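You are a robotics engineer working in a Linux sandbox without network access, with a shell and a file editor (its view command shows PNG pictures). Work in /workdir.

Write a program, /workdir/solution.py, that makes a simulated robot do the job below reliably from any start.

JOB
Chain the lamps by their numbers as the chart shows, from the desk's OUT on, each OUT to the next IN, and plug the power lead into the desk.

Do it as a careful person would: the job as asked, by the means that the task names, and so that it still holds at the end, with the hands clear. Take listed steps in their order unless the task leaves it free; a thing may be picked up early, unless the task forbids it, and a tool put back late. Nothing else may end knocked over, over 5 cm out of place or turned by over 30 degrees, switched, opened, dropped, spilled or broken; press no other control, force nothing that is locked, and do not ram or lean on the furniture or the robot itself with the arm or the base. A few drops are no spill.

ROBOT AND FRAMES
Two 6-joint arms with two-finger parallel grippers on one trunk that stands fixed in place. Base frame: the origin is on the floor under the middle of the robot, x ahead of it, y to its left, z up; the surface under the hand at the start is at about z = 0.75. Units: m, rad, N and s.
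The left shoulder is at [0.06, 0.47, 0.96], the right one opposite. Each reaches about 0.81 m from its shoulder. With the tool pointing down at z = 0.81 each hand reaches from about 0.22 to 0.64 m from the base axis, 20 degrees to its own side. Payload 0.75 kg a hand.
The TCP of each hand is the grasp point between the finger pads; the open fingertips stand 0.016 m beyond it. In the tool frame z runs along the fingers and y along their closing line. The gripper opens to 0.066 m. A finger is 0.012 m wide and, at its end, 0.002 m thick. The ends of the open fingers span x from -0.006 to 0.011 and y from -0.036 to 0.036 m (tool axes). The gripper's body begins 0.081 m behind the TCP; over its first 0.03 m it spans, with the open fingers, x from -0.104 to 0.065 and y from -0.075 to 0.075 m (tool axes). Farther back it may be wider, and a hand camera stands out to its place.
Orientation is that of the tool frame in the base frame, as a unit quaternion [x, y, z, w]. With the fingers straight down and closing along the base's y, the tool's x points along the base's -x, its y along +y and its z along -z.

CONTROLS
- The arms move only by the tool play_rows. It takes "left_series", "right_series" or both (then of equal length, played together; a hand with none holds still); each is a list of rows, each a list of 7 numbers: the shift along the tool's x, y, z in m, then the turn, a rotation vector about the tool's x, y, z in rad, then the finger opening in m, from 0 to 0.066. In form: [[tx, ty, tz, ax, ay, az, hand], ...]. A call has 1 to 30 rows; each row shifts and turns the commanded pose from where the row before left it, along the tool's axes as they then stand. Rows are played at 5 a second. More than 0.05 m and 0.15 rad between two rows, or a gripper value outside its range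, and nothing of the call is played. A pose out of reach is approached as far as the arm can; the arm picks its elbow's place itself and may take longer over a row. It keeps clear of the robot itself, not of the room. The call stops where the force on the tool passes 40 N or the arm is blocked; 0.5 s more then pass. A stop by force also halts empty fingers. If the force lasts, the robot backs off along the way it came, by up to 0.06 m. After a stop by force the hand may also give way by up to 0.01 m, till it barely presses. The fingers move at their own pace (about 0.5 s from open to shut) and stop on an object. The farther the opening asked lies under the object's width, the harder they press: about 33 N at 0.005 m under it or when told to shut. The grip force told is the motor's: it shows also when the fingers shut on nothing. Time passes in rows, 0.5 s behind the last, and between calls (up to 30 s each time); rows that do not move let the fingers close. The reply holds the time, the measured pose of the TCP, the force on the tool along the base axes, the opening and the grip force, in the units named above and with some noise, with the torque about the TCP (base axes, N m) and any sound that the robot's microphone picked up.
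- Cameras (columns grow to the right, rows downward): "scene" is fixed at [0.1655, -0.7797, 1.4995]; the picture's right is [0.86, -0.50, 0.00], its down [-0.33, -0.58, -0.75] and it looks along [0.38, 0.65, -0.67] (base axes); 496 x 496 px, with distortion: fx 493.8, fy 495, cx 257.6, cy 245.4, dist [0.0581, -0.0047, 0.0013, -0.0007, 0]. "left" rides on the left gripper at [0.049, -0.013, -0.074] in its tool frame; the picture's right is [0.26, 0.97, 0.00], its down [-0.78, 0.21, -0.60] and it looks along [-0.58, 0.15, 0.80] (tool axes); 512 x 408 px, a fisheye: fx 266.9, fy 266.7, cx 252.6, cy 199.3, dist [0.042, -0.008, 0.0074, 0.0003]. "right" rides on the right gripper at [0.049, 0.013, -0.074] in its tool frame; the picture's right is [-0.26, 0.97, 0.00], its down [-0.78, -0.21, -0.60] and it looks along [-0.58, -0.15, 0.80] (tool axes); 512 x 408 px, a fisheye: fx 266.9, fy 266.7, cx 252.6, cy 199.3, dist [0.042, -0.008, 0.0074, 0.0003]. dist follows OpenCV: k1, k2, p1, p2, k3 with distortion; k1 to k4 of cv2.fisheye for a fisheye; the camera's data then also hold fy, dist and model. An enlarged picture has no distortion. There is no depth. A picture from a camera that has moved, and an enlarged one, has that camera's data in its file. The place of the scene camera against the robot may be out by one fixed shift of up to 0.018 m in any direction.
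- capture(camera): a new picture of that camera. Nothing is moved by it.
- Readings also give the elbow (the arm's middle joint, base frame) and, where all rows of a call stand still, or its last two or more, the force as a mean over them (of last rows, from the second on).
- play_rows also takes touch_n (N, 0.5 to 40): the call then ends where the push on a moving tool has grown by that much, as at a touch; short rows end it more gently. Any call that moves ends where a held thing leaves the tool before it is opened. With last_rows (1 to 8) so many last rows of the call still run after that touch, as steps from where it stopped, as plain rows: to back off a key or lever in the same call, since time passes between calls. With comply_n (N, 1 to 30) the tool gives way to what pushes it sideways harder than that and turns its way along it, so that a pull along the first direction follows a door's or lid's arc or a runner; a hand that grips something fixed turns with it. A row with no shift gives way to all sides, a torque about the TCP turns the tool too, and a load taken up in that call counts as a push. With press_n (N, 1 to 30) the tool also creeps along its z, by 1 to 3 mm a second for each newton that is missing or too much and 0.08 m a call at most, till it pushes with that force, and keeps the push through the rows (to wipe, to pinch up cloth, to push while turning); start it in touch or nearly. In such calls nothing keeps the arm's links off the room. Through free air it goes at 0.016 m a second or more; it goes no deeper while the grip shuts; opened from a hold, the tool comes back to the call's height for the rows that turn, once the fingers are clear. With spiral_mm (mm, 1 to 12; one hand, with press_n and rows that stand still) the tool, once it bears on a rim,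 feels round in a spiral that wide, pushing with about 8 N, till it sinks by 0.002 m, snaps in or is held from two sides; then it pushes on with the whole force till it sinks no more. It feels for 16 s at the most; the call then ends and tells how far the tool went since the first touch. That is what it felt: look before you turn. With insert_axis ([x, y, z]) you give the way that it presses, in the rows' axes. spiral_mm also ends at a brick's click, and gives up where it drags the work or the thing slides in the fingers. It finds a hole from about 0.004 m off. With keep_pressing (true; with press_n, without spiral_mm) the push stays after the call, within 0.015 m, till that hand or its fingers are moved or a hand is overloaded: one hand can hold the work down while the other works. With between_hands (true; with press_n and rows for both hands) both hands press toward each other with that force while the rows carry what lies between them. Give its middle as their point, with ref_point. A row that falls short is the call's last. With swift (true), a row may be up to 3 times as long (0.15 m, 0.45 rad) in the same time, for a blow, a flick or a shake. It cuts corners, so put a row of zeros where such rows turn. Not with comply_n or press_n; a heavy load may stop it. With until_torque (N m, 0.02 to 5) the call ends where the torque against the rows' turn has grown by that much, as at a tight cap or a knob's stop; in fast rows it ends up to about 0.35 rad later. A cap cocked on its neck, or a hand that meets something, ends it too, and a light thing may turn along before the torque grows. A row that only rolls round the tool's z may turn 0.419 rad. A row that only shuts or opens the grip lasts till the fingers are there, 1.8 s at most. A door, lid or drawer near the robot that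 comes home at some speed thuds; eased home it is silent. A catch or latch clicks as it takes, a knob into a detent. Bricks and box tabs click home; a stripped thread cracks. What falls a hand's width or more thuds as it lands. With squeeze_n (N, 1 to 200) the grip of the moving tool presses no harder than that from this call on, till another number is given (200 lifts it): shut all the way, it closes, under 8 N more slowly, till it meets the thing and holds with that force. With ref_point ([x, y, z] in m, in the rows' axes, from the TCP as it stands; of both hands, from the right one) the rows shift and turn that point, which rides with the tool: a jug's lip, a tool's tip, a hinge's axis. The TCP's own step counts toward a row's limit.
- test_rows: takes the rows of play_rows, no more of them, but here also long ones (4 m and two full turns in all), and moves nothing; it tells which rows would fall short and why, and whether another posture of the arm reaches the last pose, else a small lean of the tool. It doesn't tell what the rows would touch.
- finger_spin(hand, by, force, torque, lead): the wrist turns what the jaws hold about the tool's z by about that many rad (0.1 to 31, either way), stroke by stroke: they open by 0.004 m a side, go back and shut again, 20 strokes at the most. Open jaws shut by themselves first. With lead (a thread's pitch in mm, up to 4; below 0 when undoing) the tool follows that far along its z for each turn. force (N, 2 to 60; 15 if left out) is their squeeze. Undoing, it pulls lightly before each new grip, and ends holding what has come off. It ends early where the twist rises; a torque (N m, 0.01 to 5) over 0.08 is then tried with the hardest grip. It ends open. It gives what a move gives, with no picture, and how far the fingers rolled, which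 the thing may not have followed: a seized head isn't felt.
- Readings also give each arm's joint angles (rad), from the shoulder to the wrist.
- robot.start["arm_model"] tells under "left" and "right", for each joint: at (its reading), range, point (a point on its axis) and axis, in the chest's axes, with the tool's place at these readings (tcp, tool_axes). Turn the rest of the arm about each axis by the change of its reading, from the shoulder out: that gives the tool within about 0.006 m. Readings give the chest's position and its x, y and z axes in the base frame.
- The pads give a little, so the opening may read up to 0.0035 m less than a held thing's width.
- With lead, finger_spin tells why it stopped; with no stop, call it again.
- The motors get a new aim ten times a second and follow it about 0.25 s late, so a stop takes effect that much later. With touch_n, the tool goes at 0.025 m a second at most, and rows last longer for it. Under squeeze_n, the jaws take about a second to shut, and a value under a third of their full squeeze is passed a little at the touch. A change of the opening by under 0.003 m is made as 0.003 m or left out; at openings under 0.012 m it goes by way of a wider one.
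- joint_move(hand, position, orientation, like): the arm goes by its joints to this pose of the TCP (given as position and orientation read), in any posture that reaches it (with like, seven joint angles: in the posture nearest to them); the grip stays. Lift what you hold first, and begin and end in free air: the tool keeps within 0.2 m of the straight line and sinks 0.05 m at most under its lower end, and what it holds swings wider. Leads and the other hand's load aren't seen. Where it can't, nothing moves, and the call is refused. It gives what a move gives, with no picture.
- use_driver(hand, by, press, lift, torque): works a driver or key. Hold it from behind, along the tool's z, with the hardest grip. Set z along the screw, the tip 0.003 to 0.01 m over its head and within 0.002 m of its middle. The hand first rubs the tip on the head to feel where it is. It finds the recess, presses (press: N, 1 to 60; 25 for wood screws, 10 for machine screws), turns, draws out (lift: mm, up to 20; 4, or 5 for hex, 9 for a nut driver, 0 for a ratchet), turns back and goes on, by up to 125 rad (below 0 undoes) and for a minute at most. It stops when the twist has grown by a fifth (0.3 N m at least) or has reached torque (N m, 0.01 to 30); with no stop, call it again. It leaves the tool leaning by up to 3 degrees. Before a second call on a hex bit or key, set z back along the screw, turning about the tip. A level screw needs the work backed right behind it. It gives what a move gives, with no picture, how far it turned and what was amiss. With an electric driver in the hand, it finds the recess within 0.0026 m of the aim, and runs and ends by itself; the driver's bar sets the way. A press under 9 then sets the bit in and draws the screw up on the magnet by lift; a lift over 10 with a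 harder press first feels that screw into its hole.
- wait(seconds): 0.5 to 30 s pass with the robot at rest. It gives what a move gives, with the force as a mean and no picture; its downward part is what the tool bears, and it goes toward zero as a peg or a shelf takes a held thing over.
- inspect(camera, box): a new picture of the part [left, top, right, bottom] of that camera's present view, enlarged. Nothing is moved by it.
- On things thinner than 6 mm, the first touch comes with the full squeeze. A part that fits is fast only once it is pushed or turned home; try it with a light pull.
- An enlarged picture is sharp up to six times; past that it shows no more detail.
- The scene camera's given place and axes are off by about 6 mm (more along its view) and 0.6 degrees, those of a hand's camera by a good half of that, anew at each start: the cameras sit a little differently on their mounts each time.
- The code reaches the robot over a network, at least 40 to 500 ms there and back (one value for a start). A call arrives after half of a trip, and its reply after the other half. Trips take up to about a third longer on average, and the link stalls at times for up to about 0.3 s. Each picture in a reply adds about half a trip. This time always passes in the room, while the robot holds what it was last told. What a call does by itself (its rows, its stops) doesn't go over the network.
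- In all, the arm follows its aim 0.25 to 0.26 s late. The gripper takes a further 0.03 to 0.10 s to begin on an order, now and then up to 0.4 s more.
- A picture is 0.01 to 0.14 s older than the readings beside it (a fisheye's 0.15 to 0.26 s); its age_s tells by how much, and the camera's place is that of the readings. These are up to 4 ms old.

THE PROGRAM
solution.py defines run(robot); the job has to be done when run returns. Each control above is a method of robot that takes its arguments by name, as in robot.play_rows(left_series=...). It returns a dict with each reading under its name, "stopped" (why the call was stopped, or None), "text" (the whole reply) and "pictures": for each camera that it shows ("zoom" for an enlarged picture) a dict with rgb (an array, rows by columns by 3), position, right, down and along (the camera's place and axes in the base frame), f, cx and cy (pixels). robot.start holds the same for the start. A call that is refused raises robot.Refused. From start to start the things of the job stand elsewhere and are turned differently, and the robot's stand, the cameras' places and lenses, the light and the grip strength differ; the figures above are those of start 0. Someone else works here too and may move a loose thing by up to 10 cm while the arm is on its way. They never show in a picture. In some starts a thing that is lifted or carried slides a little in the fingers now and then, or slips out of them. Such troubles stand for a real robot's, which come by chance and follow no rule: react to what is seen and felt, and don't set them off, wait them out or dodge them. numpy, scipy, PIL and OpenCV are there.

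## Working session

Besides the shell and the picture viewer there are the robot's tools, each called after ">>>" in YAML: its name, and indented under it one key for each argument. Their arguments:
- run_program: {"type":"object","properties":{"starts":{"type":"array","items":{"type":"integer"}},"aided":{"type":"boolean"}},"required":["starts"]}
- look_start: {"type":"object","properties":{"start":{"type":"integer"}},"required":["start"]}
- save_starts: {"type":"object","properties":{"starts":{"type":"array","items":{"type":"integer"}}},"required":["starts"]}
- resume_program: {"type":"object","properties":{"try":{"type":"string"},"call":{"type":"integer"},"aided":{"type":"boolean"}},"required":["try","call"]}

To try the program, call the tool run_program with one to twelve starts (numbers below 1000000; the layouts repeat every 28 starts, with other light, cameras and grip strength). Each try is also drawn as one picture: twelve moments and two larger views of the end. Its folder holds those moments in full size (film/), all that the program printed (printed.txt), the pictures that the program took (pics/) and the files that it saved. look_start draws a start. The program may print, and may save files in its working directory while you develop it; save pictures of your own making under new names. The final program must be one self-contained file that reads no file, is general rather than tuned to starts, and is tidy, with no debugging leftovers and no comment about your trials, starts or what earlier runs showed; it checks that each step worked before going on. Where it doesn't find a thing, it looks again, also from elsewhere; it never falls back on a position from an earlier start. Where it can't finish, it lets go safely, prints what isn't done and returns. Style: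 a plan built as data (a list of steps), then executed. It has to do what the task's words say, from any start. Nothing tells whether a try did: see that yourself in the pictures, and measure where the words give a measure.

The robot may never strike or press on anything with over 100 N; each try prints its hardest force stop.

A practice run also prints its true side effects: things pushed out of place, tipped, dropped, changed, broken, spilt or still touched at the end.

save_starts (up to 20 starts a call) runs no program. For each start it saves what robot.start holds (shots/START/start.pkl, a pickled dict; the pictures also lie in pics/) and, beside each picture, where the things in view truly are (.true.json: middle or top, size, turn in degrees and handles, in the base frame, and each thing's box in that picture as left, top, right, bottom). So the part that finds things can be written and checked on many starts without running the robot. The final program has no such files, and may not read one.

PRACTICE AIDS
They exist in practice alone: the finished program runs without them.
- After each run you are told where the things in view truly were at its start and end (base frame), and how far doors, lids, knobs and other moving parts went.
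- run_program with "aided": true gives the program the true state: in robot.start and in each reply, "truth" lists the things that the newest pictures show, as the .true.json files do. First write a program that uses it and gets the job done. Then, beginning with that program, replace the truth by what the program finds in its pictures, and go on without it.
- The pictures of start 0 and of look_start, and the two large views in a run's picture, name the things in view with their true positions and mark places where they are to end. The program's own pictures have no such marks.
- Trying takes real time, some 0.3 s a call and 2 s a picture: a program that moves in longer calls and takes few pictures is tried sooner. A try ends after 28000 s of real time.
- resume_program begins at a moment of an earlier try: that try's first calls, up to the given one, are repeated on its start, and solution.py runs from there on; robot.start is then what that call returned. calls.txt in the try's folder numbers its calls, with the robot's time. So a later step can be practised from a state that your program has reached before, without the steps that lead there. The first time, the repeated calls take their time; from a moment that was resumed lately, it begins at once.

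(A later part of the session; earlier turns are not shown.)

```bash
cd /workdir && cat src/b_hand.py && cat dev.py
```

```text
# ---------------------------------------------------------------- a hand and its arm

MOVING_JOINTS = [0, 1, 3, 4, 5, 6]
FINGER_END = 16 * MM
FINGER_SPAN = (-1.1 * MM, 9.2 * MM)     # along the tool's x, at the finger's end
FINGER_TAPER = (-0.19, 0.23, 0.34)      # growth ahead, behind and outward, up from its end
FINGER_SPLAY = 0.1                      # how its inner face draws back, up from its end
GRIPPER_HULL = np.vstack([corners((-23, -75, -111), (23, 75, -81)),        # the fingers' rail
                          corners((-104, -25, -125), (-60, 25, -81)),      # the bracket ahead
                          corners((35, -28, -95), (65, 28, -62))]) * MM    # the camera
# How far a joint's aim may lie from the joint before friction lets it move: middle, half width.
SLACK_MIDDLE = np.array([0.0, -8.0, 3.8, -2.0, -3.0, 0.0]) * 1e-3
SLACK_HALF = np.array([2.5, 14.3, 7.3, 2.5, 3.5, 2.0]) * 1e-3
JOINT_STIFFNESS = np.array([65.0, 250.0, 350.0, 48.0, 150.0, 15.0])     # N m a radian
LONGEST_LAG = 74 * MM       # the arm counts as blocked when its aim leads by more
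SETTLING_TIME = 0.55        # a picture is older than its readings, so the arm must have rested


def finger_outline(opening):
    (ahead, behind), (lead, trail, flare) = FINGER_SPAN, FINGER_TAPER
    parts = []
    for side in (1, -1):
        front = np.array([ahead, side * opening / 2, FINGER_END])
        back = np.array([behind, side * opening / 2, FINGER_END])
        parts += [segment(front, back, -Z, 6, 0.6),
                  segment(front, front + np.array([lead, 0, -1]) * 24 * MM, side * Y, 8),
                  segment(back, back + np.array([trail, side * flare, -1]) * 24 * MM, -X, 8)]
    return np.vstack(parts)


def finger_body(opening, side, length, margin):
    """Corners of a finger's sections from its end up, grown by a margin."""
    (ahead, behind), (lead, trail, flare) = FINGER_SPAN, FINGER_TAPER
    sections = []
    for up in np.linspace(0, length, 6):
        low = (ahead + lead * up - margin, opening / 2 + FINGER_SPLAY * up - margin,
               FINGER_END - up)
        high = (behind + trail * up + margin, opening / 2 + flare * up + margin,
                FINGER_END - up + margin)
        sections.append(corners(low, high) * (1, side, 1))
    return np.vstack(sections)


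class Hand:
    """One arm. Its methods take and give true poses, as far as it has learnt them."""

    def __init__(self, robot, name):
        self.robot, self.name = robot, name
        self.side = 1 if name == "left" else -1
        start, model = robot.start, robot.start["arm_model"][name]
        chest = frame(start["chest position"], np.array(start["chest axes"]).T)
        self.rest = np.array(model["at"])[MOVING_JOINTS]
        self.limits = np.array(model["range"])[MOVING_JOINTS].T
        self.pivots = place(chest, np.array(model["point"])[MOVING_JOINTS])
        self.axes = unit_vector(np.array(model["axis"])[MOVING_JOINTS]) @ chest[:3, :3].T
        axes = Rotation.from_matrix(np.array(model["tool_axes"]).T).as_matrix()
        self.rest_pose = chest @ frame(model["tcp"], axes)
        self.camera_view = View(start["pictures"][name])
        self.given_mount = inverse(self.rest_pose) @ self.camera_view.pose
        self.mount = self.given_mount
        self.errors = np.zeros(15)      # joint offsets, tool offset, shift of the arm's foot
        self.aim = self.rest_pose       # the commanded pose
        self.drift = np.zeros(3)        # what a slow approach has learnt to add to the aim
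        self.opening = WIDE_OPEN
        self.heard_snap = False
        self.note(start)

    # -- kinematics

    def chain(self, joints):
        """The tool's pose as the motors tell it, and its Jacobian."""
        pose, axes, pivots = np.eye(4), [], []
        for axis, pivot, angle in zip(self.axes, self.pivots, joints - self.rest):
            axes.append(pose[:3, :3] @ axis)
            pivots.append(place(pose, pivot))
            rotation = turn(axis * angle)
            pose = pose @ frame(pivot - rotation @ pivot, rotation)
        pose = pose @ self.rest_pose
        return pose, np.vstack([np.cross(axes, pose[:3, 3] - pivots).T, np.transpose(axes)])

    def solve(self, pose, joints):
        """Joint angles near the given ones at which the motors tell this pose."""
        for _ in range(40):
            reached, jacobian = self.chain(joints)
            miss = (between(reached, pose).reshape(2, 3) @ reached[:3, :3].T).ravel()
            if np.abs(miss).max() < 1e-5:
                break
            change = np.linalg.solve(jacobian.T @ jacobian + 1e-5 * np.eye(6), jacobian.T @ miss)
            joints = joints + change / max(1.0, np.abs(change).max() / 0.3)
        return joints

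    def true_pose(self, joints, errors=None):
        errors = self.errors if errors is None else errors
        return shifted(self.chain(joints + errors[:6])[0] @ motion(errors[6:12]), errors[12:])

    def true_joints(self, pose, joints):
        bare = shifted(pose, -self.errors[12:]) @ inverse(motion(self.errors[6:12]))
        return self.solve(bare, joints + self.errors[:6]) - self.errors[:6]

    @property
    def pose(self):
        return self.true_pose(self.joints)

    def posture(self, pose):
        """The joint angles for a pose, with the elbow up and the wrist bent down."""
        ahead, aside = pose[:2, 3] - self.pivots[0, :2]
        swing = -self.side * np.arctan2(aside, ahead)
        return self.true_joints(pose, np.array([swing, 0.3, 1.6, 0.0, 0.8, swing]))

    def halfway(self, start, end):
        """For a wide turn, the pose halfway that keeps the wrist from its stops; else nothing."""
        if np.linalg.norm(between(start, end)[3:]) < 120 * DEG:
            return []
        joints = (self.true_joints(start, self.joints) + self.posture(end)) / 2
        return [frame((start[:3, 3] + end[:3, 3]) / 2, self.true_pose(joints)[:3, :3])]

    def ease(self, pose):
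        """How well the arm works at a pose: 1 freely, 0 stretched or with its wrist straight."""
        joints = self.posture(pose)
        if np.abs(between(self.true_pose(joints), pose)).max() > MM:
            return -1.0
        elbow, roll, bend = joints[2:5]
        to_limits = np.min([joints - self.limits[0], self.limits[1] - joints])
        return min(1.0, (elbow - 0.4) / 0.7, (bend - 0.1) / 0.2, (1.5 - abs(roll)) / 0.4,
                   to_limits / 0.25)

    def note(self, reply):
        """Take in the readings of a reply."""
        rotation = Rotation.from_quat(reply[f"{self.name}_orientation"]).as_matrix()
        self.joints = self.solve(frame(reply[f"{self.name}_position"], rotation),
                                 np.array(reply[f"{self.name}_joint angles"])[MOVING_JOINTS])
        self.gap = reply[f"{self.name}_finger_gap"]
        self.force = np.array(reply[f"{self.name}_contact_force"])
        self.heard_snap |= "snap" in str(reply.get("heard"))

    # -- moving

    def rows_to(self, aims, pace):
        """Rows that lead the aim along straight lines through these poses."""
        rows = []
        for aim in aims:
            whole = between(self.aim, aim)
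            count = int(max(1, np.ceil(np.linalg.norm(whole[:3]) / pace),
                            np.ceil(np.linalg.norm(whole[3:]) / 0.12)))
            rows += [[*(turn(-whole[3:] * index / count) @ whole[:3] / count),
                      *(whole[3:] / count), self.opening] for index in range(count)]
            self.aim = aim
        return rows

    def play(self, rows):
        """Play rows; tells why they fell short or were stopped, or None."""
        for first in range(0, len(rows), 30):
            series = [[float(value) for value in row] for row in rows[first:first + 30]]
            reply = self.robot.play_rows(**{f"{self.name}_series": series})
            self.note(reply)
            if reply["stopped"] or "out of reach" in reply["text"]:
                self.aim = self.chain(self.joints)[0]
                return reply["stopped"] or "out of reach"
        return None

    @staticmethod
    def lead(goal, start):
        """Joint aims that bring the joints from start to goal against their friction."""
        return goal + SLACK_MIDDLE + SLACK_HALF * np.tanh((goal - start) / 1.2e-3)

    def move(self, *poses, pace=0.04):
        """Go through the poses along straight lines."""
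        aims, joints, last = [], self.joints, self.pose
        for pose in poses:
            whole = between(last, pose)
            for share in np.linspace(0.2, 1, 5):
                before, joints = joints, self.true_joints(last @ motion(whole * share), joints)
            aims.append(self.chain(self.lead(joints, before))[0])
            last = pose
        self.drift = np.zeros(3)
        stopped = self.play(self.rows_to(aims, pace))
        if stopped:
            raise Failure(f"the {self.name} arm didn't arrive ({stopped})")

    def aim_for(self, pose, force=None, point=None):
        """The aim at which the tool rests at a pose, pushing with a force at a point."""
        goal = self.true_joints(pose, self.joints)
        if force is None:
            return shifted(self.chain(self.lead(goal, self.joints))[0], self.drift)
        start = self.true_joints(shifted(pose, -0.01 * unit_vector(force)), goal)
        torques = self.chain(goal)[1].T @ np.r_[force, np.cross(point - pose[:3, 3], force)]
        return shifted(self.chain(self.lead(goal, start) + torques / JOINT_STIFFNESS)[0], self.drift)

    def glide(self, pose, learn=0.0):
        """A slow, short step; a share of what it misses by is added to the next ones."""
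        stopped = self.play(self.rows_to([self.aim_for(pose)], 6 * MM))
        if stopped:
            raise Failure(f"the {self.name} arm didn't arrive ({stopped})")
        self.drift = self.drift + learn * np.clip(pose[:3, 3] - self.pose[:3, 3], -8 * MM, 8 * MM)

    def press(self, pose, contact, force):
        """Push along the x of a contact's frame, and partly sideways if the aim would lead too far."""
        for share in np.arange(0, 0.71, 0.05):
            push = force * (contact[:3, 0] - share * self.side * contact[:3, 1])
            aim = self.aim_for(pose, push, contact[:3, 3])
            if np.linalg.norm(between(self.chain(self.joints)[0], aim)[:3]) < LONGEST_LAG:
                break
        return self.play(self.rows_to([aim], 6 * MM))

    def relax(self):
        """Stop pushing, without moving."""
        self.play(self.rows_to([self.chain(self.joints + SLACK_MIDDLE)[0]], 10 * MM))

    def grip(self, opening):
        self.opening = opening
        self.play([[0, 0, 0, 0, 0, 0, opening]])

    # -- seeing

    def look(self, point=None, half=110):
        """A whole picture, or an enlarged one of the part round a point."""
        time.sleep(SETTLING_TIME)
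        if point is None:
            view = View(self.robot.capture(camera=self.name)["pictures"][self.name])
        else:
            self.camera_view.pose = self.pose @ self.mount
            middle = np.clip(self.camera_view.project(point), half, self.camera_view.size - half)
            box = [int(value) for value in (*(middle - half), *(middle + half))]
            view = View(self.robot.inspect(camera=self.name, box=box)["pictures"]["zoom"])
        self.joints = view.joints = self.solve(view.pose @ inverse(self.given_mount), self.joints)
        self.locate(view)
        view.blocked = self.finger_mask(view, 1) | self.finger_mask(view, -1)
        return view

    def finger_mask(self, view, side):
        return view.outline(place(view.tool, finger_body(self.gap, side, 70 * MM, 0.7 * MM)))

    def locate(self, view):
        view.tool = self.true_pose(view.joints)
        view.pose = view.tool @ self.mount

    def find_fingers(self):
        """Measure where the camera truly sits against the fingers; tells whether it worked."""
        view = self.look(place(self.pose, (4 * MM, 0, 8 * MM)), half=135)
        view.blocked[:] = 0
        image, edges = 1.5 * np.minimum(view.rgb.max(axis=2), 110), finger_outline(self.gap)
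        shifts = lattice(8, 8, 12) @ view.tool[:3, :3].T
        rough = best_shift(view, image, view.tool, edges, shifts, depth=MM)[0]
        fit = fit_outline(view, image, rough, lambda _: edges, [3 * MM] * 3 + [0.2 * DEG] * 3,
                          (1.5, 1, 0.6), prior=view.tool)
        if fit.share > 0.7:
            self.mount = inverse(fit.pose) @ view.pose
        return fit.share > 0.7


# ================= dev helpers
import pickle as _pk, functools as _ft
np.set_printoptions(suppress=True,linewidth=200,precision=2)
_S=dict(calls=0,clock=0,view=0,depth=0,reply=None)
def keep(tag,**k):
    with open('log.pkl','ab') as f: _pk.dump(dict(tag=tag,call=_S['calls'],clock=_S['clock'],**k),f)
def mm(v): return np.round(np.asarray(v)*1000,1)
def six(v): return '%6.1f %6.1f %6.1f | %5.1f %5.1f %5.1f'%(*(v[:3]*1000),*(v[3:]/DEG))
def p6(T): return six(between(np.eye(4),T))
_print=print
def say(*a):
    with open('trace.txt','a') as f: _print('%4d %5.0f'%(_S['calls'],_S['clock']),*a,file=f)
def print(*a): say('>>>',*a); _print(*a)
class _Proxy:
    def __init__(s,r): s.r=r; s.start=r.start; s.Refused=r.Refused
    def __getattr__(s,n):
        def f(**k):
            _S['calls']+=1; R=getattr(s.r,n)(**k); _S['clock']=R.get('clock',_S['clock']); _S['reply']=R
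            if R.get('stopped') or R.get('heard') or 'out of reach' in R['text']:
                say('   !!',R.get('stopped'),R.get('heard'),[l for l in R['text'].split('\n') if 'out of reach' in l])
            return R
        return f
def _after(owner,name):
    def deco(g):
        f=getattr(owner,name) if owner else globals()[name]
        def w(*a,**k):
            try: r=f(*a,**k)
            except Failure as e: g(e,*a,**k); raise
            g(r,*a,**k); return r
        if owner: setattr(owner,name,w)
        else: globals()[name]=w
    return deco
_play=Hand.play
def _logged(self,rows,**o):
    aim=self.aim; q0=self.joints.copy(); r=_play(self,rows,**o); R=_S['reply']
    keep('call',hand=self.name,aim=self.solve(aim,self.joints),q=self.joints.copy(),q0=q0,F=self.force,T=np.array(R[self.name+'_wrist_torque']),stopped=r,heard=R.get('heard'),n=len(rows),gap=self.gap,pose=self.pose)
    self._lag=aim[:3,3]-self.chain(self.joints)[0][:3,3]
    return r
Hand.play=_logged
@_after(Hand,'look')
def _(v,h,*a,**k):
    import sys
    f=sys._getframe(2); names=[]
    while f and len(names)<2:
        if f.f_code.co_name not in('w','_o','look','view_from','<listcomp>'): names.append(f.f_code.co_name)
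        f=f.f_back
    v.n=_S['calls']; keep('view',hand=h.name,gap=h.gap,who='<'.join(names),**{k:getattr(v,k) for k in('size','focal','centre','fisheye','pose','joints','tool')})
@_after(None,'fit_outline')
def _(fit,v,im,pose,outline,*a,**k):
    keep('fit',n=v.n,pose=fit.pose,cam=v.pose,px=v.project(place(fit.pose,outline(fit.pose)[:,:3])).astype(np.float32),agree=fit.agreeing,vis=fit.visible)
@_after(Hand,'find_fingers')
def _(r,h): say('fingers',r,six(between(h.given_mount,h.mount)))
@_after(Rig,'sight_lamps')
def _(r,g,h,v): say('lamps',r,len(g.lamps),mm(v.tool[:3,3]))
@_after(Job,'survey')
def _(r,j):
    for u in j.rig.units: say(u.is_desk,p6(u.pose),u.digit_scores,u.lettering)
def _pp(p): return '%s(%d,%d,%d,%.2f)'%(p.colour[:3],*mm(p.pose[:2,3]),heading(p.pose)/DEG,p.quality)
@_after(Overview,'plugs')
def _(r,o,c):
    if r: say('   over',' '.join(map(_pp,r)))
@_after(Job,'make_plan')
def _(r,j,l):
    for s in r[:10]: say('plan',s.title,round(float(s.socket.pose[1,3])*1e3),_pp(s.plug))
@_after(Plug,'follow')
def _(r,p,v,*a,**k):
    keep('follow',n=v.n,pose=p.pose,colour=p.colour,q=p.quality,ok=r)
    if not r: say('   follow failed',p.colour,p6(p.pose),'q %.2f c %.2f'%(p.quality,p.coloured_share(v)))
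@_after(Job,'take')
def _(r,j,g,p): _S['take']='%s tilt %.0f skew %.0f along %.0f %s'%(g.hand.name,g.tilt/DEG,g.skew/DEG,g.along/MM,'SNUG'*int(g.snug))+('' if isinstance(r,Failure) else ' CROSSED'*int(r.covered))
@_after(Job,'lift')
def _(r,j,h): say('pick',_S['take'],_pp(h.plug),'gap',mm(h.hand.gap),r if isinstance(r,Failure) else 'seat '+six(between(inverse(h.grasp.pose),h.seat))+' COVERED'*int(h.covered))
@_after(Job,'put_down')
def _(r,j,h,s): say('put down',p6(s))
@_after(Job,'in_the_way')
def _(r,j,s,o):
    if r: say('IN THE WAY',s.title,_pp(r.plug),'of',r.title,'by %.0f'%(1e3*s.hindrance(r,r.plug.lying)))
@_after(Job,'docking_grasp')
def _(r,j,p,s,a):
    if not r: say('STAGING',_pp(p),'for',mm(s.pose[:2,3]))
@_after(Job,'free_spot')
def _(r,j,*a): say('   spot',p6(r[0]),'ease %.2f'%r[1])
@_after(Plug,'search_slid')
def _(r,p,*a): say('   slid search, q was %.2f'%p.quality,six(between(p.pose,r)))
@_after(Hold,'best_fit')
def _(r,h,*a): _S['q']=r.quality; _S['tipless']=r.tipless; (r.tipless and say('   TIPLESS'))
_obs=Docking.observe
def _o(d,*a,**k):
    t0=d.tip; s0=d.hold.seat; r=_obs(d,*a,**k)
    say('  see',r,'kin',mm(t0),'vis',mm(d.tip),'seat',six(between(s0,d.hold.seat)),'q %.2f'%_S.get('q',0)); keep('see',kin=t0,vis=d.tip,seat=d.hold.seat,mouth=d.mouth,ok=r,colour=d.hold.plug.colour,hand=d.hand.name); return r
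Docking.observe=_o
@_after(Docking,'press')
def _(r,d,dep,ac,f,lean=None):
    if f>2 or f<0: say('  press',f,mm(d.tip),'F',d.hand.force,'lag',mm(d.hand._lag),'' if lean is None or not np.any(lean) else 'WIGGLE %s'%(np.array(lean)/DEG))
@_after(Plug,'standing_out')
def _(r,p,v,m): say('   out %.1f'%(r*1e3),six(between(m,p.pose)))
@_after(Rig,'note_gaps')
def _(r,g): say('gaps',[(round(u.pose[0,3]*1e3),round(u.pose[1,3]*1e3),round(float(heading(u.pose)/DEG),1),bool(u.backed)) for u in sorted(g.units,key=lambda u:-u.pose[1,3])])
@_after(Job,'slide_back')
def _(r,j,s): say('SLID',p6(s.unit.pose),s.unit.backed)
@_after(Hand,'press')
def _(r,h,pose,c,f):
    import sys
    if sys._getframe(2).f_code.co_name=='slide_back': say('  slide',f,six(between(pose,h.pose)),mm(h.pose[:3,3]),'F',h.force)
@_after(Job,'is_home')
def _(r,j,s): say('HOME' if r==True else 'NOT HOME',s.title,'clicked' if s.socket.clicked else 'NO CLICK','unit',p6(s.socket.unit.pose))
_run=run
def run(robot): _run(_Proxy(robot))
```

```bash
cd /workdir && cat src/c_rig.py
```

```text
# ---------------------------------------------------------------- the lamps and the desk
# A unit's frame stands on the bench under the middle of its front, x pointing into it.

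LAMP_COUNT = 5
SOCKET_HEIGHT = 23.6 * MM
LABEL_CENTRE = np.array([19.3 * MM, 0, 50.9 * MM])
LABEL_HALF = (14.05 * MM, 18.05 * MM)
# Boxes round a unit's foot and head, and round a plug that sits in a socket.
UNIT_BLOCKS = np.array([[[0, -64, 0], [120, 64, 52]], [[33, -50, 0], [120, 50, 135]]]) * MM
PLUGGED_BLOCKS = np.array([[[-32, -8.5, -8], [0, 8.5, 8]], [[-44, -4, -4], [0, 4, 4]]]) * MM
LANE_LENGTH, LANE_HALF = 85 * MM, 25 * MM
DIGIT_SHAPES = """
    .........  .........  .........  .........  .........
    ...+#+...  ...+++...  ...+++...  ....+++..  ..+++++..
    ..+###...  ..#####..  ..#####..  ....###..  .+####+..
    ..+###...  .+#+.##+.  .+#+.##..  ...+###..  .+#+.....
    ...+##...  .....##..  .....##..  ...#+##..  .+#+++...
    ....##...  ....+##..  ...+##+..  ..#+.##..  .+#####..
    ....##...  ...+##...  ....+##..  .+#..##..  .....+#+.
    ....##...  ..+#+....  .....+#+.  .##+###+.  ......#+.
    ....##...  ..##.....  .+#+.+#+.  ..+++##+.  .+#+.+#..
    ..#####+.  .+#####..  ..####+..  .....#+..  ..+###+..
    .........  .........  .........  .........  .........
    .........  .........  .........  .........  .........
""".split()
DIGITS = np.array([[".+#".index(cell) for cell in "".join(DIGIT_SHAPES[digit::LAMP_COUNT])]
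                   for digit in range(LAMP_COUNT)])
DIGITS = unit_vector(DIGITS - DIGITS.mean(axis=1, keepdims=True))


@dataclass(eq=False)
class Socket:
    unit: "Unit" = field(repr=False)
    offset: float
    round: bool = False
    lead: str = None        # colour of the plug that sits in it
    grasp: "Grasp" = None   # how that plug was brought
    clicked: bool = False

    @property
    def centre(self):
        return np.array([0, self.offset, SOCKET_HEIGHT])

    @property
    def pose(self):
        return self.unit.pose @ frame(self.centre)

    def hole(self, count=5):
        if not self.round:
            return rectangle(self.centre, Y * 6.5 * MM, Z * 4.5 * MM, -1, count)
        angles = np.linspace(0, 2 * np.pi, 3 * count, endpoint=False)[:, None]
        out = Y * np.cos(angles) + Z * np.sin(angles)
        return np.c_[self.centre + out * 3.25 * MM, np.cross(X, out), -out, 0 * angles]

    def outline(self, count=5):
        plate = rectangle(self.centre, Y * 13.05 * MM, Z * 10 * MM, count=count)
        return plate if self.lead else np.vstack([plate, self.hole(count)])

    def looks_empty(self, view):
        return best_shift(view, view.grey, self.unit.pose, self.hole(), lattice(1, 1, 0),
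                          depth=MM, enough=30)[1] > 0.7

    def intrusion(self, poses, margin=0.0):
        """How far plugs at these poses reach into the lane that this socket's plug and cord need."""
        spine = np.array([[8 * MM, 0, 0, 1], [-12 * MM, 0, 0, 1], [-30 * MM, 0, 0, 1]]).T
        local = inverse(self.pose) @ poses @ spine
        inside = np.minimum(LANE_LENGTH + local[..., 0, :], LANE_HALF - np.abs(local[..., 1, :]))
        return np.maximum(inside.max(axis=-1) + margin, 0)


class Unit:
    """A lamp or the desk."""

    def __init__(self, pose, is_desk=False, dc_side=1):
        self.pose, self.is_desk = pose, is_desk
        half = 35 * MM if is_desk else 28 * MM
        self.sockets = [Socket(self, side * half, is_desk and side == dc_side) for side in (1, -1)]
        self.digit_scores = np.zeros(LAMP_COUNT)
        self.lettering = np.zeros(2)
        self.backed = True      # whether it stands against the rail behind the row
        self.doubted = False    # whether its place is to be looked up again

    def outline(self, _=None):
        parts = [socket.outline(8 if socket.lead else 5) for socket in self.sockets]
        if not self.is_desk:
            parts.append(rectangle(LABEL_CENTRE, X * LABEL_HALF[0], Y * LABEL_HALF[1]))
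        return np.vstack(parts)

    def fit(self, view, search, yaws=(0,)):
        """The unit's outline fitted within some millimetres of its place, or None."""
        edges, shifts = self.outline(), lattice(search, search, 0, step=1 if search < 15 else 2)
        rough = max((best_shift(view, view.grey, self.pose @ level((0, 0, 0), yaw), edges, shifts)
                     for yaw in yaws), key=lambda found: found[1])[0]
        fit = fit_outline(view, view.grey, rough, self.outline, [3 * MM] * 3 + [DEG, DEG, 3 * DEG],
                          (2.5, 1.5, 1, 0.8))
        return fit if fit.share > 0.7 and fit.agreeing.sum() >= 24 else None

    def follow(self, view):
        """Find the unit again where it may have slid to; gives its pose as seen, or None."""
        fit = self.fit(view, 10) or self.fit(view, 36, np.arange(-24, 25, 4) * DEG)
        if fit:
            self.pose, self.doubted = level((*fit.pose[:2, 3], BENCH), heading(fit.pose)), False
        return fit and fit.pose


def label_places(view):
    """Middles of the yellow number labels: yellow patches with print on them, amid black."""
    red, green, blue = view.rgb.transpose(2, 0, 1)
    yellow = (red > 60) & (green > 0.65 * red) & (green < 1.15 * red) & (blue < 0.55 * green)
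    places = []
    for contour in cv2.findContours(yellow.astype(np.uint8), cv2.RETR_EXTERNAL,
                                    cv2.CHAIN_APPROX_NONE)[0]:
        hull = cv2.convexHull(contour)
        if cv2.contourArea(hull) < 60 or not view.shows(hull[:, 0].astype(float)).all():
            continue
        points = view.on_level(hull[:, 0], BENCH + LABEL_CENTRE[2])
        middle, sides, _ = cv2.minAreaRect((points[:, :2] / MM).astype(np.float32))
        patch = cv2.fillConvexPoly(np.zeros(yellow.shape, np.uint8), hull, 1)
        rim = cv2.dilate(patch, np.ones((9, 9))) > cv2.dilate(patch, np.ones((5, 5)))
        amid_black = np.median(view.rgb[rim][:, 1]) < 0.55 * np.median(green[patch > 0])
        if 18 < min(sides) < 42 and 26 < max(sides) < 58 and amid_black:
            places.append(np.r_[np.array(middle) * MM, BENCH + LABEL_CENTRE[2]])
    return places


def label_print(view, pose):
    """The print on a lamp's label, upright, 12 by 9 cells, with mean 0 and length 1."""
    down, right = np.meshgrid(np.linspace(12, -12, 48), np.linspace(9, -9, 36), indexing="ij")
    pixels = view.project(place(pose, LABEL_CENTRE + np.dstack([down, right, 0 * down]) * MM))
    if not view.shows(pixels).all():
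        return None
    ink = -cv2.resize(sample(view.rgb[..., 0], pixels), (9, 12), interpolation=cv2.INTER_AREA)
    return unit_vector((ink - ink.mean()).ravel())


class Rig:
    """The row of lamps with the desk, and the calibration of both arms against it."""

    ERROR_SPREAD = np.r_[[1.5 * DEG] * 3, [3 * DEG] * 3, [3 * MM] * 3, [0.7 * DEG] * 3, [3 * MM] * 3]
    PICTURE_SPREAD = np.r_[[0.5 * MM] * 3, [0.15 * DEG] * 3]

    def __init__(self, hands):
        self.hands = hands
        self.units = []
        self.sightings = []

    @property
    def front(self):
        """The x of the row's foremost face."""
        return min(unit.pose[0, 3] for unit in self.units)

    def front_at(self, y):
        """The x of the row's face beside some places."""
        units = sorted(self.units, key=lambda unit: unit.pose[1, 3])
        return np.interp(y, *np.array([unit.pose[1::-1, 3] for unit in units]).T)

    @property
    def lamps(self):
        return [unit for unit in self.units if not unit.is_desk]

    @property
    def desk(self):
        return next((unit for unit in self.units if unit.is_desk), None)

    @property
    def sockets(self):
        return [socket for unit in self.units for socket in unit.sockets]

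    @property
    def yaw(self):
        return np.median([heading(unit.pose) for unit in self.units])

    def note_gaps(self):
        """Mark the units that stand ahead of the others, and so clear of the rail."""
        depths = [unit.pose[:3, 3] @ turn(Z * self.yaw)[:, 0] for unit in self.units]
        for unit, depth in zip(self.units, depths):
            unit.backed = depth > sorted(depths)[-2] - 4 * MM

    def numbered_lamps(self):
        """The lamps in the order of their numbers."""
        lamps = self.lamps
        rows = linear_sum_assignment(np.array([lamp.digit_scores for lamp in lamps]).T, True)[1]
        return [lamps[row] for row in rows]

    def clearance(self, tool, opening):
        """How far the gripper at this pose stays from the units and the plugs in them."""
        fingers = [finger_body(opening, side, 50 * MM, 0) for side in (1, -1)]
        points = place(tool, np.vstack([*fingers, GRIPPER_HULL]))
        blocks = [(unit.pose, block) for unit in self.units for block in UNIT_BLOCKS]
        blocks += [(socket.pose, block) for socket in self.sockets if socket.lead
                   for block in PLUGGED_BLOCKS]
        gaps = []
        for pose, (low, high) in blocks:
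            local = place(inverse(pose), points)
            gaps.append(np.maximum(low - local, local - high).max(axis=1).min())
        return min(gaps)

    def record(self, hand, view, fits):
        """Keep what a picture told of some units, and adjust the whole to it."""
        seen = [(unit, inverse(view.pose) @ fit.pose, fit.weights / 2, fit.target / 2)
                for unit, fit in fits]
        self.sightings.append((hand, view.joints, seen))
        self.adjust()
        hand.locate(view)

    def adjust(self):
        """Least squares over the arms' errors and the units' places, by all sightings."""
        size = 15 * len(self.hands) + 3 * len(self.units)
        for _ in range(3):
            normal, pull = np.eye(size) * 1e-3, np.zeros(size)
            for index, hand in enumerate(self.hands):
                own = np.arange(15) + 15 * index
                normal[own, own] += self.ERROR_SPREAD ** -2
                pull[own] -= hand.errors * self.ERROR_SPREAD ** -2
            for sighting in self.sightings:
                rows, wanted = self.equations(*sighting, size)
                normal += rows.T @ rows
                pull += rows.T @ wanted
            change = np.linalg.solve(normal, pull)
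            for index, hand in enumerate(self.hands):
                hand.errors = hand.errors + change[15 * index:15 * index + 15]
            for unit, (x, y, yaw) in zip(self.units, change[15 * len(self.hands):].reshape(-1, 3)):
                unit.pose = unit.pose @ motion(np.array([x, y, 0, 0, 0, yaw]))

    def equations(self, hand, joints, seen, size):
        """Whitened rows that one picture adds to the adjustment."""
        tool = hand.true_pose(joints)
        effect = np.column_stack([between(tool, hand.true_pose(joints, hand.errors + change))
                                  for change in np.eye(15) * 1e-5]) / 1e-5
        rows, loose, wanted = np.zeros((6 * len(seen), size)), [], []
        for index, (unit, measured, weights, target) in enumerate(seen):
            local = inverse(unit.pose) @ tool
            rotation, origin = local[:3, :3], local[:3, 3]
            carried = -weights @ np.block([[rotation, np.cross(origin, rotation.T).T],
                                           [np.zeros((3, 3)), rotation]])
            own = 15 * self.hands.index(hand)
            its = 15 * len(self.hands) + 3 * self.units.index(unit)
            rows[6 * index:6 * index + 6, own:own + 15] = carried @ effect
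            rows[6 * index:6 * index + 6, its:its + 3] = weights[:, [0, 1, 5]]
            loose.append(carried * self.PICTURE_SPREAD)
            wanted.append(target - weights @ between(tool @ hand.mount @ measured, unit.pose))
        loose = np.vstack(loose)
        whiten = np.linalg.inv(np.linalg.cholesky(np.eye(len(loose)) + loose @ loose.T))
        return whiten @ rows, whiten @ np.concatenate(wanted)

    def sight_lamps(self, hand, view):
        """Find the lamps of a near picture by their labels; gives how many it showed."""
        fits = []
        for centre in label_places(view):
            if np.linalg.norm(centre - view.eye) > 0.27:
                continue
            lamp, pose = Unit(None), level(centre - LABEL_CENTRE)
            edges, spread = lamp.outline(), [20 * MM] * 3 + [4 * DEG] * 3
            label = edges[-20:]
            pose = fit_outline(view, view.rgb[..., 0], pose, lambda _: label, spread, (5, 3, 2)).pose
            shifts = lattice(0, 6, 6)
            rough = best_shift(view, view.grey, pose, edges[:-20], shifts)[0]
            rough = fit_outline(view, view.grey, rough, lambda _: edges[:-20], spread, (2, 1.5)).pose
            fit = fit_outline(view, view.grey, rough, lamp.outline, spread, (3, 2, 1.5, 1, 1),
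                              prior=level(pose[:3, 3]))
            if fit.share < 0.8 or fit.visible.mean() < 0.8:
                continue
            known = [unit for unit in self.units
                     if abs(unit.pose[1, 3] - fit.pose[1, 3]) < 55 * MM and not unit.is_desk]
            if known:
                lamp = known[0]
            else:
                lamp.pose = level((*fit.pose[:2, 3], BENCH))
                self.units.append(lamp)
            fits.append((lamp, fit))
            self.read(view, lamp, fit.pose)
        if fits:
            self.record(hand, view, fits)
        return len(fits)

    @staticmethod
    def read(view, lamp, pose):
        """Add up the evidence for a lamp's number and for which socket has the wider word."""
        weight = (0.15 / np.linalg.norm(pose[:3, 3] - view.eye)) ** 2
        printed = label_print(view, pose)
        if printed is not None:
            lamp.digit_scores += weight * (DIGITS @ printed)
        flanks = np.array(list(product([0], np.r_[-15:-9, 10:16], np.arange(14, 22)))) * MM
        for index, socket in enumerate(lamp.sockets):
            pixels = view.project(place(pose, socket.centre + flanks))
            lamp.lettering[index] += weight * sample(view.grey, pixels).mean()

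    def sight_desk(self, hand, view):
        """Look for the desk's pair of sockets beside the lamps; tells whether it is there."""
        lamps_y = np.array([unit.pose[1, 3] for unit in self.units])
        along = np.arange(-0.15, 0.15, 1.5 * MM) + view.eye[1]
        along = along[np.abs(along[:, None] - lamps_y).min(axis=1) > 0.1]
        if not len(along):
            return False
        shifts = np.array(list(product(np.arange(-25, 40, 1.5) * MM, along, [0])))
        found = []
        for dc_side, yaw in product((1, -1), np.array([0, 3, -3, 6, -6, 9, -9]) * DEG):
            desk = Unit(None, True, dc_side)
            pose, score = best_shift(view, view.grey, level((self.front, 0, BENCH), yaw),
                                     desk.outline()[::2], shifts)
            found.append((score, pose, desk))
        _, pose, desk = max(found, key=lambda entry: entry[0])
        fit = fit_outline(view, view.grey, pose, desk.outline, [4 * MM] * 3 + [1.5 * DEG] * 3,
                          (2, 1.5, 1, 1))
        if fit.share < 0.8 or fit.visible.mean() < 0.8:
            return False
        desk.pose = level((*fit.pose[:2, 3], BENCH))
        self.units.append(desk)
        self.record(hand, view, [(desk, fit)])
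        return True

    def sight_again(self, hand, view):
        """Use the known units that a picture shows clearly to refine the calibration."""
        fits = [(unit, unit.fit(view, 5) or unit.fit(view, 26)) for unit in self.units
                if abs(unit.pose[1, 3] - view.eye[1]) < 0.2]
        fits = [(unit, fit) for unit, fit in fits if fit and fit.share > 0.8]
        if fits:
            self.record(hand, view, fits)
```

```bash
cd /workdir && cat src/d_plugs.py src/e_dock.py | head -400
```

```text
# ---------------------------------------------------------------- plugs
# A plug's frame sits in the middle of its body's front, x pointing along its tip.

POWER = "black"
HUES = {"yellow": (56, 13), "orange": (29, 12), "red": (1, 14), "blue": (215, 22)}
LEAD_COLOURS = (*HUES, "white")
BENCH_COLOUR = np.array([101.0, 140.0, 122.0])
# How far a plug's pose may be off, along and about its axes.
OVERVIEW_SPREAD = np.r_[4 * MM, 4 * MM, MM, 2 * DEG, 2 * DEG, 8 * DEG]
LYING_SPREAD = np.r_[3 * MM, 3 * MM, 2.5 * MM, 4 * DEG, 4 * DEG, 6 * DEG]
SEATED_SPREAD = np.r_[5 * MM, 0.5 * MM, 0.1 * MM, DEG, 0.2 * DEG, 3 * DEG]


def box(back, front, width, height):
    """Low and high corner of a box round the x axis, from millimetres."""
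    return np.array([[back, -width / 2, -height / 2], [front, width / 2, height / 2]]) * MM


BODY = box(-31.5, 0, 17, 15.2)
BOOT = box(-38, -31, 8.5, 8.5)
CORD_END = box(-60, -38, 6.5, 6.5)
LEAD_TIP = box(0, 11, 11.9, 8)
POWER_TIP = box(0, 8.5, 4.4, 4.4)


def balanced(view):
    """The picture, scaled so that the bench has its usual colour."""
    red, green, blue = view.rgb.transpose(2, 0, 1)
    bench = (green > 1.17 * red) & (green > 1.02 * blue) & (blue > 0.97 * red) & (green > 45)
    if bench.mean() < 0.02:
        return view.rgb
    usual = np.median(view.rgb[bench], axis=0)
    tint = BENCH_COLOUR / usual * usual[1] / BENCH_COLOUR[1]
    lit = np.percentile(green[bench], 70) / 1.05
    return (view.rgb * tint * BENCH_COLOUR[1] / lit).astype(np.float32)


def colour_masks(view, leeway=1.0):
    """For each colour of lead, and for the bench, the pixels that have it."""
    smooth = cv2.GaussianBlur(balanced(view), (0, 0), 0.7)
    hue, saturation, value = cv2.cvtColor(smooth / 255, cv2.COLOR_RGB2HSV).transpose(2, 0, 1)

    def near(middle, half):
        return np.abs((hue - middle + 180) % 360 - 180) < half

    masks = {colour: near(middle, half * leeway) & (saturation > 0.43 / leeway) & (value > 0.2)
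             for colour, (middle, half) in HUES.items()}
    masks["bench"] = near(150, 35) & (saturation > 0.16) & (value > 0.17)
    masks["white"] = (saturation < 0.22) & (value > 0.52 / leeway ** 0.5) & ~masks["bench"]
    masks[POWER] = (value < 0.36 * leeway ** 0.5) & (saturation < 0.3) & ~masks["bench"] | (value < 0.14)
    return masks


def other_cords(view, colour, among):
    """Mask of what has one of some colours, other than this one, over at least a cord's width."""
    masks = colour_masks(view)
    width = int(np.clip(view.focal[0] / 130, 2, 6))
    found = np.zeros(view.grey.shape, np.uint8)
    for other in set(among) - {colour}:
        found |= cv2.erode(masks[other].astype(np.uint8), np.ones((width, width)))
    return cv2.dilate(found, np.ones((2 * width, 2 * width)))


def colour_strength(view, colour):
    """An image that is high on things of this colour and low on the bench."""
    red, green, blue = balanced(view).transpose(2, 0, 1)
    total = red + green + blue + 100
    if colour == POWER:
        return np.minimum(400 * (red - green) / total, 0) - 0.3 * np.maximum(green, 50)
    if colour == "white":
        return np.minimum(600 * (red - green) / total, 0) + 0.5 * np.minimum(red, 140)
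    if colour == "blue":
        excess = 400 * (blue - 0.6 * green - 0.4 * red) / total
    elif colour == "yellow":
        excess = 300 * (red - blue) / total + 14
    else:
        excess = 300 * (red - 0.5 * green - 0.5 * blue) / total + 18
    return 80 * np.tanh(excess / 60)


def silhouette(eye, low, high, rounding=0.0, count=6):
    """Outline of a box with rounded edges, as seen from a point of its own frame."""
    low, high = np.array(low) + rounding, np.array(high) - rounding
    parts = []
    for along in range(3):
        first, second = (along + 1) % 3, (along + 2) % 3
        for signs in product((-1, 1), repeat=2):
            start = low.copy()
            start[[first, second]] = np.where(np.array(signs) > 0, high[[first, second]],
                                              low[[first, second]])
            facing = (eye - start)[[first, second]] * signs > 0
            if facing[0] != facing[1]:
                axis = np.eye(3)[along]
                out = unit_vector(np.cross(axis, eye - start))
                out *= np.sign(out[[first, second]] @ signs)
                start += out * rounding
                parts.append(segment(start, start + axis * (high - low), out,
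                                     count * (2 if along == 0 else 1), 0.85))
    return np.vstack(parts)


def barrel_rim(eye, length, radius):
    """Outline of the end of a round tip, as seen from a point of its own frame."""
    angles = np.arctan2(eye[1], eye[2]) + np.linspace(-1, 1, 12)[:, None]
    out = Y * np.sin(angles) + Z * np.cos(angles)
    return np.c_[X * length + out * radius, np.cross(X, out), out, 0 * angles]


@dataclass(eq=False)
class Plug:
    colour: str
    pose: np.ndarray
    quality: float = 0.0
    tipless: bool = False           # a fit has found no tip where one should show
    overview: "Overview" = None     # the map on which it was found

    @property
    def seen(self):
        return self.quality > 0.5

    @property
    def tip(self):
        return POWER_TIP if self.colour == POWER else LEAD_TIP

    @property
    def middle(self):
        return place(self.pose, BODY.mean(axis=0))

    @property
    def lying(self):
        """The plug's pose on the bench: level, unless it is clearly propped up."""
        middle = np.r_[self.middle[:2], max(self.middle[2], BENCH + BODY[1, 2])]
        pitch = -self.pose[2, 0] if abs(self.pose[2, 0]) > 5 * DEG else 0
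        return (level(middle, heading(self.pose)) @ frame(rotation=turn(Y * pitch))
                @ frame(-BODY.mean(axis=0)))

    def outline(self, view, pose, with_tip=False, any_change=False):
        """The plug's outline; the black one's front end shows against dark things by its gloss."""
        eye = place(inverse(pose), view.eye)
        body = silhouette(eye, *BODY, 1.7 * MM, 10)
        body = body[~pierces(eye, body[:, :3], *BOOT) & ~pierces(eye, body[:, :3], *CORD_END)]
        body[:, 9] = any_change or (self.colour == POWER) & (body[:, 0] > -8 * MM)
        if not with_tip:
            return body
        tip = (barrel_rim(eye, *self.tip[1, :2]) if self.colour == POWER
               else silhouette(eye, *self.tip, count=10))
        tip[:, 9] = 1
        return np.vstack([body, tip[~pierces(eye, tip[:, :3], *BODY)]])

    def shift(self, view, search, with_tip=False):
        """Put the plug where its outline shows best, within some millimetres along its axes."""
        step = 1 if max(search) < 15 else 2
        shifts = lattice(*search, step=step) @ self.pose[:3, :3].T
        self.pose = best_shift(view, colour_strength(view, self.colour), self.pose,
                               self.outline(view, self.pose, with_tip), shifts, step * MM,
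                               toll=0.005 / step ** 2)[0]

    def refine(self, view, spread, reaches, prior=None, **outline):
        """Fit the plug's outline to a picture."""
        fit = fit_outline(view, colour_strength(view, self.colour), self.pose,
                          lambda pose: self.outline(view, pose, **outline), spread, reaches,
                          prior, least=2.5)
        self.pose = fit.pose
        self.quality = fit.share if self.coloured_share(view) > 0.5 else 0.0
        on_tip = fit.visible & (fit.edges[:, 0] > 0)
        self.tipless = on_tip.sum() >= 15 and fit.agreeing[on_tip].mean() < 0.2

    def settle(self, view, spread, reaches, **outline):
        """Like refine; a white plug looks longer by its shiny tip, and is also tried farther back."""
        tries = [Plug(self.colour, self.pose @ frame(-X * back * MM))
                 for back in ((0, 6) if self.colour == "white" else (0,))]
        for plug in tries:
            plug.refine(view, spread, reaches, **outline)
        best = max(tries, key=lambda plug: plug.quality)
        self.pose, self.quality = best.pose, best.quality

    def coloured_share(self, view):
        """How much of the body's visible part has about the plug's colour."""
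        body = view.outline(place(self.pose, corners(BODY[0] + 2 * MM, BODY[1] - 2 * MM)))
        visible = (body > 0) & (view.blocked == 0)
        return colour_masks(view, 2.0)[self.colour][visible].mean() if visible.any() else 0.0

    def follow(self, view, *searches, loose=True):
        """Find the plug again within some millimetres; tells whether it is there."""
        view.blocked |= other_cords(view, self.colour, HUES)
        start, with_tip = self.pose, loose and self.colour == "white"
        for search, (rise, slack) in product(searches, ((0, 1), (6, 2))):
            self.pose = start
            self.shift(view, (search, search, rise), with_tip)
            self.settle(view, slack * LYING_SPREAD, (2.5, 1.5, 1, 0.6), with_tip=with_tip)
            if self.seen:
                return True
        self.pose = start
        return False

    def search_slid(self, view, pivot):
        """The pose that shows best if the plug has slid and pitched between the fingers."""
        image, edges = colour_strength(view, self.colour), self.outline(view, self.pose)
        shifts = lattice(10.5, 0, 6, step=1.5) @ self.pose[:3, :3].T
        poses = [self.pose @ frame(X * pivot, turn(Y * pitch)) @ frame(-X * pivot)
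                 for pitch in np.arange(-24, 25, 6) * DEG]
        return max((best_shift(view, image, pose, edges, shifts, depth=MM, toll=0.005)
                    for pose in poses), key=lambda found: found[1])[0]

    def standing_out(self, view, mouth):
        """How far the plug stands out of a socket, judged by its part that is clear of the plate."""
        seated = Plug(self.colour, mouth @ level((0, 0, 0), between(mouth, self.pose)[5]))
        view.blocked = view.blocked | view.outline(place(mouth, corners(*box(-9, 0, 28, 24))))
        seated.shift(view, (8, 0, 0))
        seated.refine(view, SEATED_SPREAD, (2, 1, 0.6))
        return -between(mouth, (seated if seated.seen else self).pose)[0]

    def is_covered(self, view, rear, front=-MM):
        """Whether another lead's cord lies over the plug, between two places along it."""
        top = corners((rear, -6.5 * MM, BODY[1, 2]), (front, 6.5 * MM, BODY[1, 2]))
        others = other_cords(view, self.colour, HUES if self.colour == POWER else LEAD_COLOURS)
        return others[view.outline(place(self.pose, top)) > 0].mean() > 0.12

    def hide(self, view):
        """Mark the part of a picture that the plug covers."""
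        for part in (BODY, self.tip):
            grown = corners(part[0] - 0.5 * MM, part[1] + 0.5 * MM)
            view.blocked = view.blocked | view.outline(place(self.pose, grown))


def distinct(plugs):
    """Of plugs that were seen more than once, the clearest sighting; the clearest plugs first."""
    kept = []
    for plug in sorted(plugs, key=lambda plug: -plug.quality):
        if all(np.linalg.norm(plug.middle - other.middle) > 22 * MM for other in kept):
            kept.append(plug)
    return kept


class Overview:
    """A map of the bench before the row, from a picture that looks down on it."""

    CELL = 2 * MM

    def __init__(self, view, front):
        self.view = view
        self.corner = np.array([front - 180 * self.CELL, view.eye[1] - 150 * self.CELL, 0])
        self.ground = self.corner + np.dstack([*np.mgrid[:180, :300] * self.CELL,
                                               np.full((180, 300), BENCH + 9 * MM)])
        pixels = view.project(self.ground)
        self.shown = np.pad(view.shows(pixels)[1:-1, 1:-1], 1).astype(np.float32)
        self.layers = {name: sample(mask.astype(np.float32), pixels) * self.shown
                       for name, mask in colour_masks(view).items()}
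        bench = cv2.erode((self.layers["bench"] > 0.5).astype(np.uint8), np.ones((5, 5)))
        if bench.any():
            cv2.fillConvexPoly(bench, cv2.convexHull(cv2.findNonZero(bench)), 1)
        self.on_bench = bench > 0

    def at(self, layer, points):
        return sample(layer, (points - self.corner)[..., 1::-1] / self.CELL)

    def likeness(self, colour, filled, middles, yaws):
        """How much like a plug it looks at each of these places, for each of these headings."""
        own = self.layers[colour]
        turns = np.array([turn(Z * yaw) for yaw in yaws])

        def patch(layer, aheads, asides):
            points = np.array(list(product(aheads, asides, [0]))) * MM - BODY.mean(axis=0)
            return self.at(layer, middles[:, None, None] + points @ turns.transpose(0, 2, 1))

        length, width, fan = range(-29, -2, 5), (-6, -2, 2, 6), range(-8, 9, 2)
        body = patch(filled, length, width).mean(axis=2)
        cord, more_cord = (patch(own, (back,), fan).max(axis=2) for back in (-48, -58))
        whole = patch(self.shown, (-44, 20), (0,)).min(axis=2)
        score = (body - 0.5 * patch(own, length, (-13, 13)).mean(axis=2)
                 + 0.2 * patch(filled, (-35, -38), (-2, 2)).mean(axis=2)
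                 - 0.3 * patch(own, (-38, -42), (-8, 8)).mean(axis=2)
                 + 0.3 * (cord - patch(own, (18,), fan).max(axis=2))
                 - 0.2 * patch(own, (5, 8), (-7, 7)).mean(axis=2)
                 - 0.2 * patch(self.layers["bench"], (3, 6), (-1, 1)).mean(axis=2))
        return (score * (body > 0.65) * (patch(own, length, width).mean(axis=2) > 0.4)
                * (np.maximum(np.minimum(cord, more_cord), whole) > 0.4))

    def plugs(self, colour):
        """The loose plugs of a colour, the clearest first."""
        own = self.layers[colour]
        others = np.max([self.layers[other] for other in LEAD_COLOURS if other != colour], axis=0)
        filled = np.maximum(own, 0.8 * others)
        middles = self.ground[(cv2.blur(filled, (5, 5)) > 0.7) & (cv2.blur(own, (9, 9)) > 0.35)
                              & self.on_bench & (cv2.blur(own, (21, 21)) < 0.7)]
        if not len(middles):
            return []
        yaws = np.arange(-180, 180, 10) * DEG
        scores = self.likeness(colour, filled, middles, yaws)
        view = copy(self.view)
        view.blocked = view.blocked | other_cords(view, colour, HUES)
        plugs = []
        for _ in range(3):
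            index, which = np.unravel_index(scores.argmax(), scores.shape)
            if scores[index, which] < 0.8:
                break
            middle = level((*middles[index, :2], BENCH + BODY[1, 2]), yaws[which])
            plug = Plug(colour, middle @ frame(-BODY.mean(axis=0)), overview=self)
            plug.settle(view, OVERVIEW_SPREAD, (3, 2, 1.5))
            ends = place(plug.pose, np.outer((-44 * MM, 14 * MM), X))
            plug.quality *= 0.8 + 0.2 * self.at(self.shown, ends).min()
            if plug.quality > 0.45:
                plugs.append(plug)
            local = np.abs(place(inverse(middle), middles))
            scores[(local[:, 0] < 28 * MM) & (local[:, 1] < 13 * MM)] = 0
        return distinct(plugs)

    def clutter(self, plug):
        """A layer of all that lies on the bench but this plug and the end of its cord."""
        view = copy(self.view)
        view.blocked = np.zeros_like(view.blocked)
        for low, high in (BODY, plug.tip, BOOT, box(-75, -38, 22, 8)):
            view.blocked |= view.outline(place(plug.pose, corners(low - 1.5 * MM, high + 1.5 * MM)))
        bare = (self.layers["bench"] < 0.5) & (self.shown > 0)
        other = np.max([layer for colour, layer in self.layers.items()
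                        if colour not in (plug.colour, "bench", "white", POWER)], axis=0) > 0.5
        return (other | bare & view.shows(view.project(self.ground))).astype(np.float32)

# ---------------------------------------------------------------- holding a plug and pushing it home

# Between these readings the fingers hold a plug by top and bottom, by its sides, or askew.
HELD_GAPS = np.array([13.0, 14.9, 17.5, 23.5]) * MM
HELD_SPREAD = np.r_[2.5 * MM, MM, 2.5 * MM, 1.5 * DEG, 4 * DEG, 1.5 * DEG]
STAND_OFF = 30 * MM
SAFE_TILTS = (7 * DEG, 48 * DEG)    # a steeper hand would meet a lamp's head
# Force, pitch and yaw of each push; the wiggles free a plug that has wedged.
PUSHES = ((12, 0, 0), (14, 0, 0), (16, 0, 0), (19, 0, 0), (22, 0, 0), (22, 0, 4), (22, 0, -4),
          (22, -4, 0), (25, 0, 0), (25, 0, 7), (25, 0, -7), (25, -4, 0), (28, 0, 0))
HARDEST_READING = 35        # the robot backs off by itself a little above this force
NUDGES = np.array([(0, 0), (0, 0), (0, 0.9), (0, -0.9), (0.8, 0), (-0.8, 0), (0, 1.8),
                   (0, -1.8)]) * MM


@dataclass(frozen=True)
class Grasp:
    """How a hand takes a plug by its sides."""
    hand: Hand
    tilt: float                 # how far the fingers lean towards the plug's tip
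    skew: float = 0.0           # a turn against the plug, which the shutting fingers take out
    along: float = -17 * MM     # where on the body the fingers end
    snug: bool = False          # less open and higher up, to miss cords beside the plug

    @property
    def opening(self):
        return (25 + 14 * abs(np.sin(self.skew)) if self.snug else 34) * MM

    @property
    def pose(self):
        """The tool's pose in the plug's frame."""
        height = ((-1.0 if self.snug else -4.8) + 5.15 * np.sin(self.tilt)) * MM
        return (pointing((self.along, 0, height), self.tilt, self.skew)
                @ frame((-np.mean(FINGER_SPAN), 0, -FINGER_END)))

    @property
    def shut(self):
        """The grasp once the fingers have turned the plug their way."""
        return replace(self, skew=np.pi * round(self.skew / np.pi))


class Hold:
    """A plug in a hand."""

    def __init__(self, grasp, plug, view):
        self.grasp, self.hand, self.plug = grasp.shut, grasp.hand, plug
        self.taken_at = self.hand.pose
        pinched = place(inverse(self.hand.pose) @ plug.pose, X * grasp.along) * (1, 0, 1)
        # The plug's pose in the tool's frame.
        self.seat = frame(pinched, self.grasp.pose[:3, :3].T) @ frame(-X * grasp.along)
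        self.covered = plug.is_covered(view, -10 * MM, plug.tip[1, 0])
        self.check()

    @property
    def pose(self):
        return self.hand.pose @ self.seat

    @property
    def on_its_side(self):
        return self.hand.gap < HELD_GAPS[1]

    @property
    def by_its_sides(self):
        return HELD_GAPS[1] <= self.hand.gap < HELD_GAPS[2]

    @property
    def tilt(self):
        return np.arctan2(self.seat[2, 0], -self.seat[2, 2])

    def tool_for(self, plug_pose):
        return plug_pose @ inverse(self.seat)

    def check(self):
        if not HELD_GAPS[0] < self.hand.gap < HELD_GAPS[-1]:
            raise Failure(f"the fingers don't hold the {self.plug.colour} plug")

    def fit(self, view, guess, search, with_tip):
        """The plug as a picture shows it within some millimetres of a pose."""
        plug = Plug(self.plug.colour, guess)
        if plug.colour == POWER:
            plug.shift(view, search, with_tip)
```

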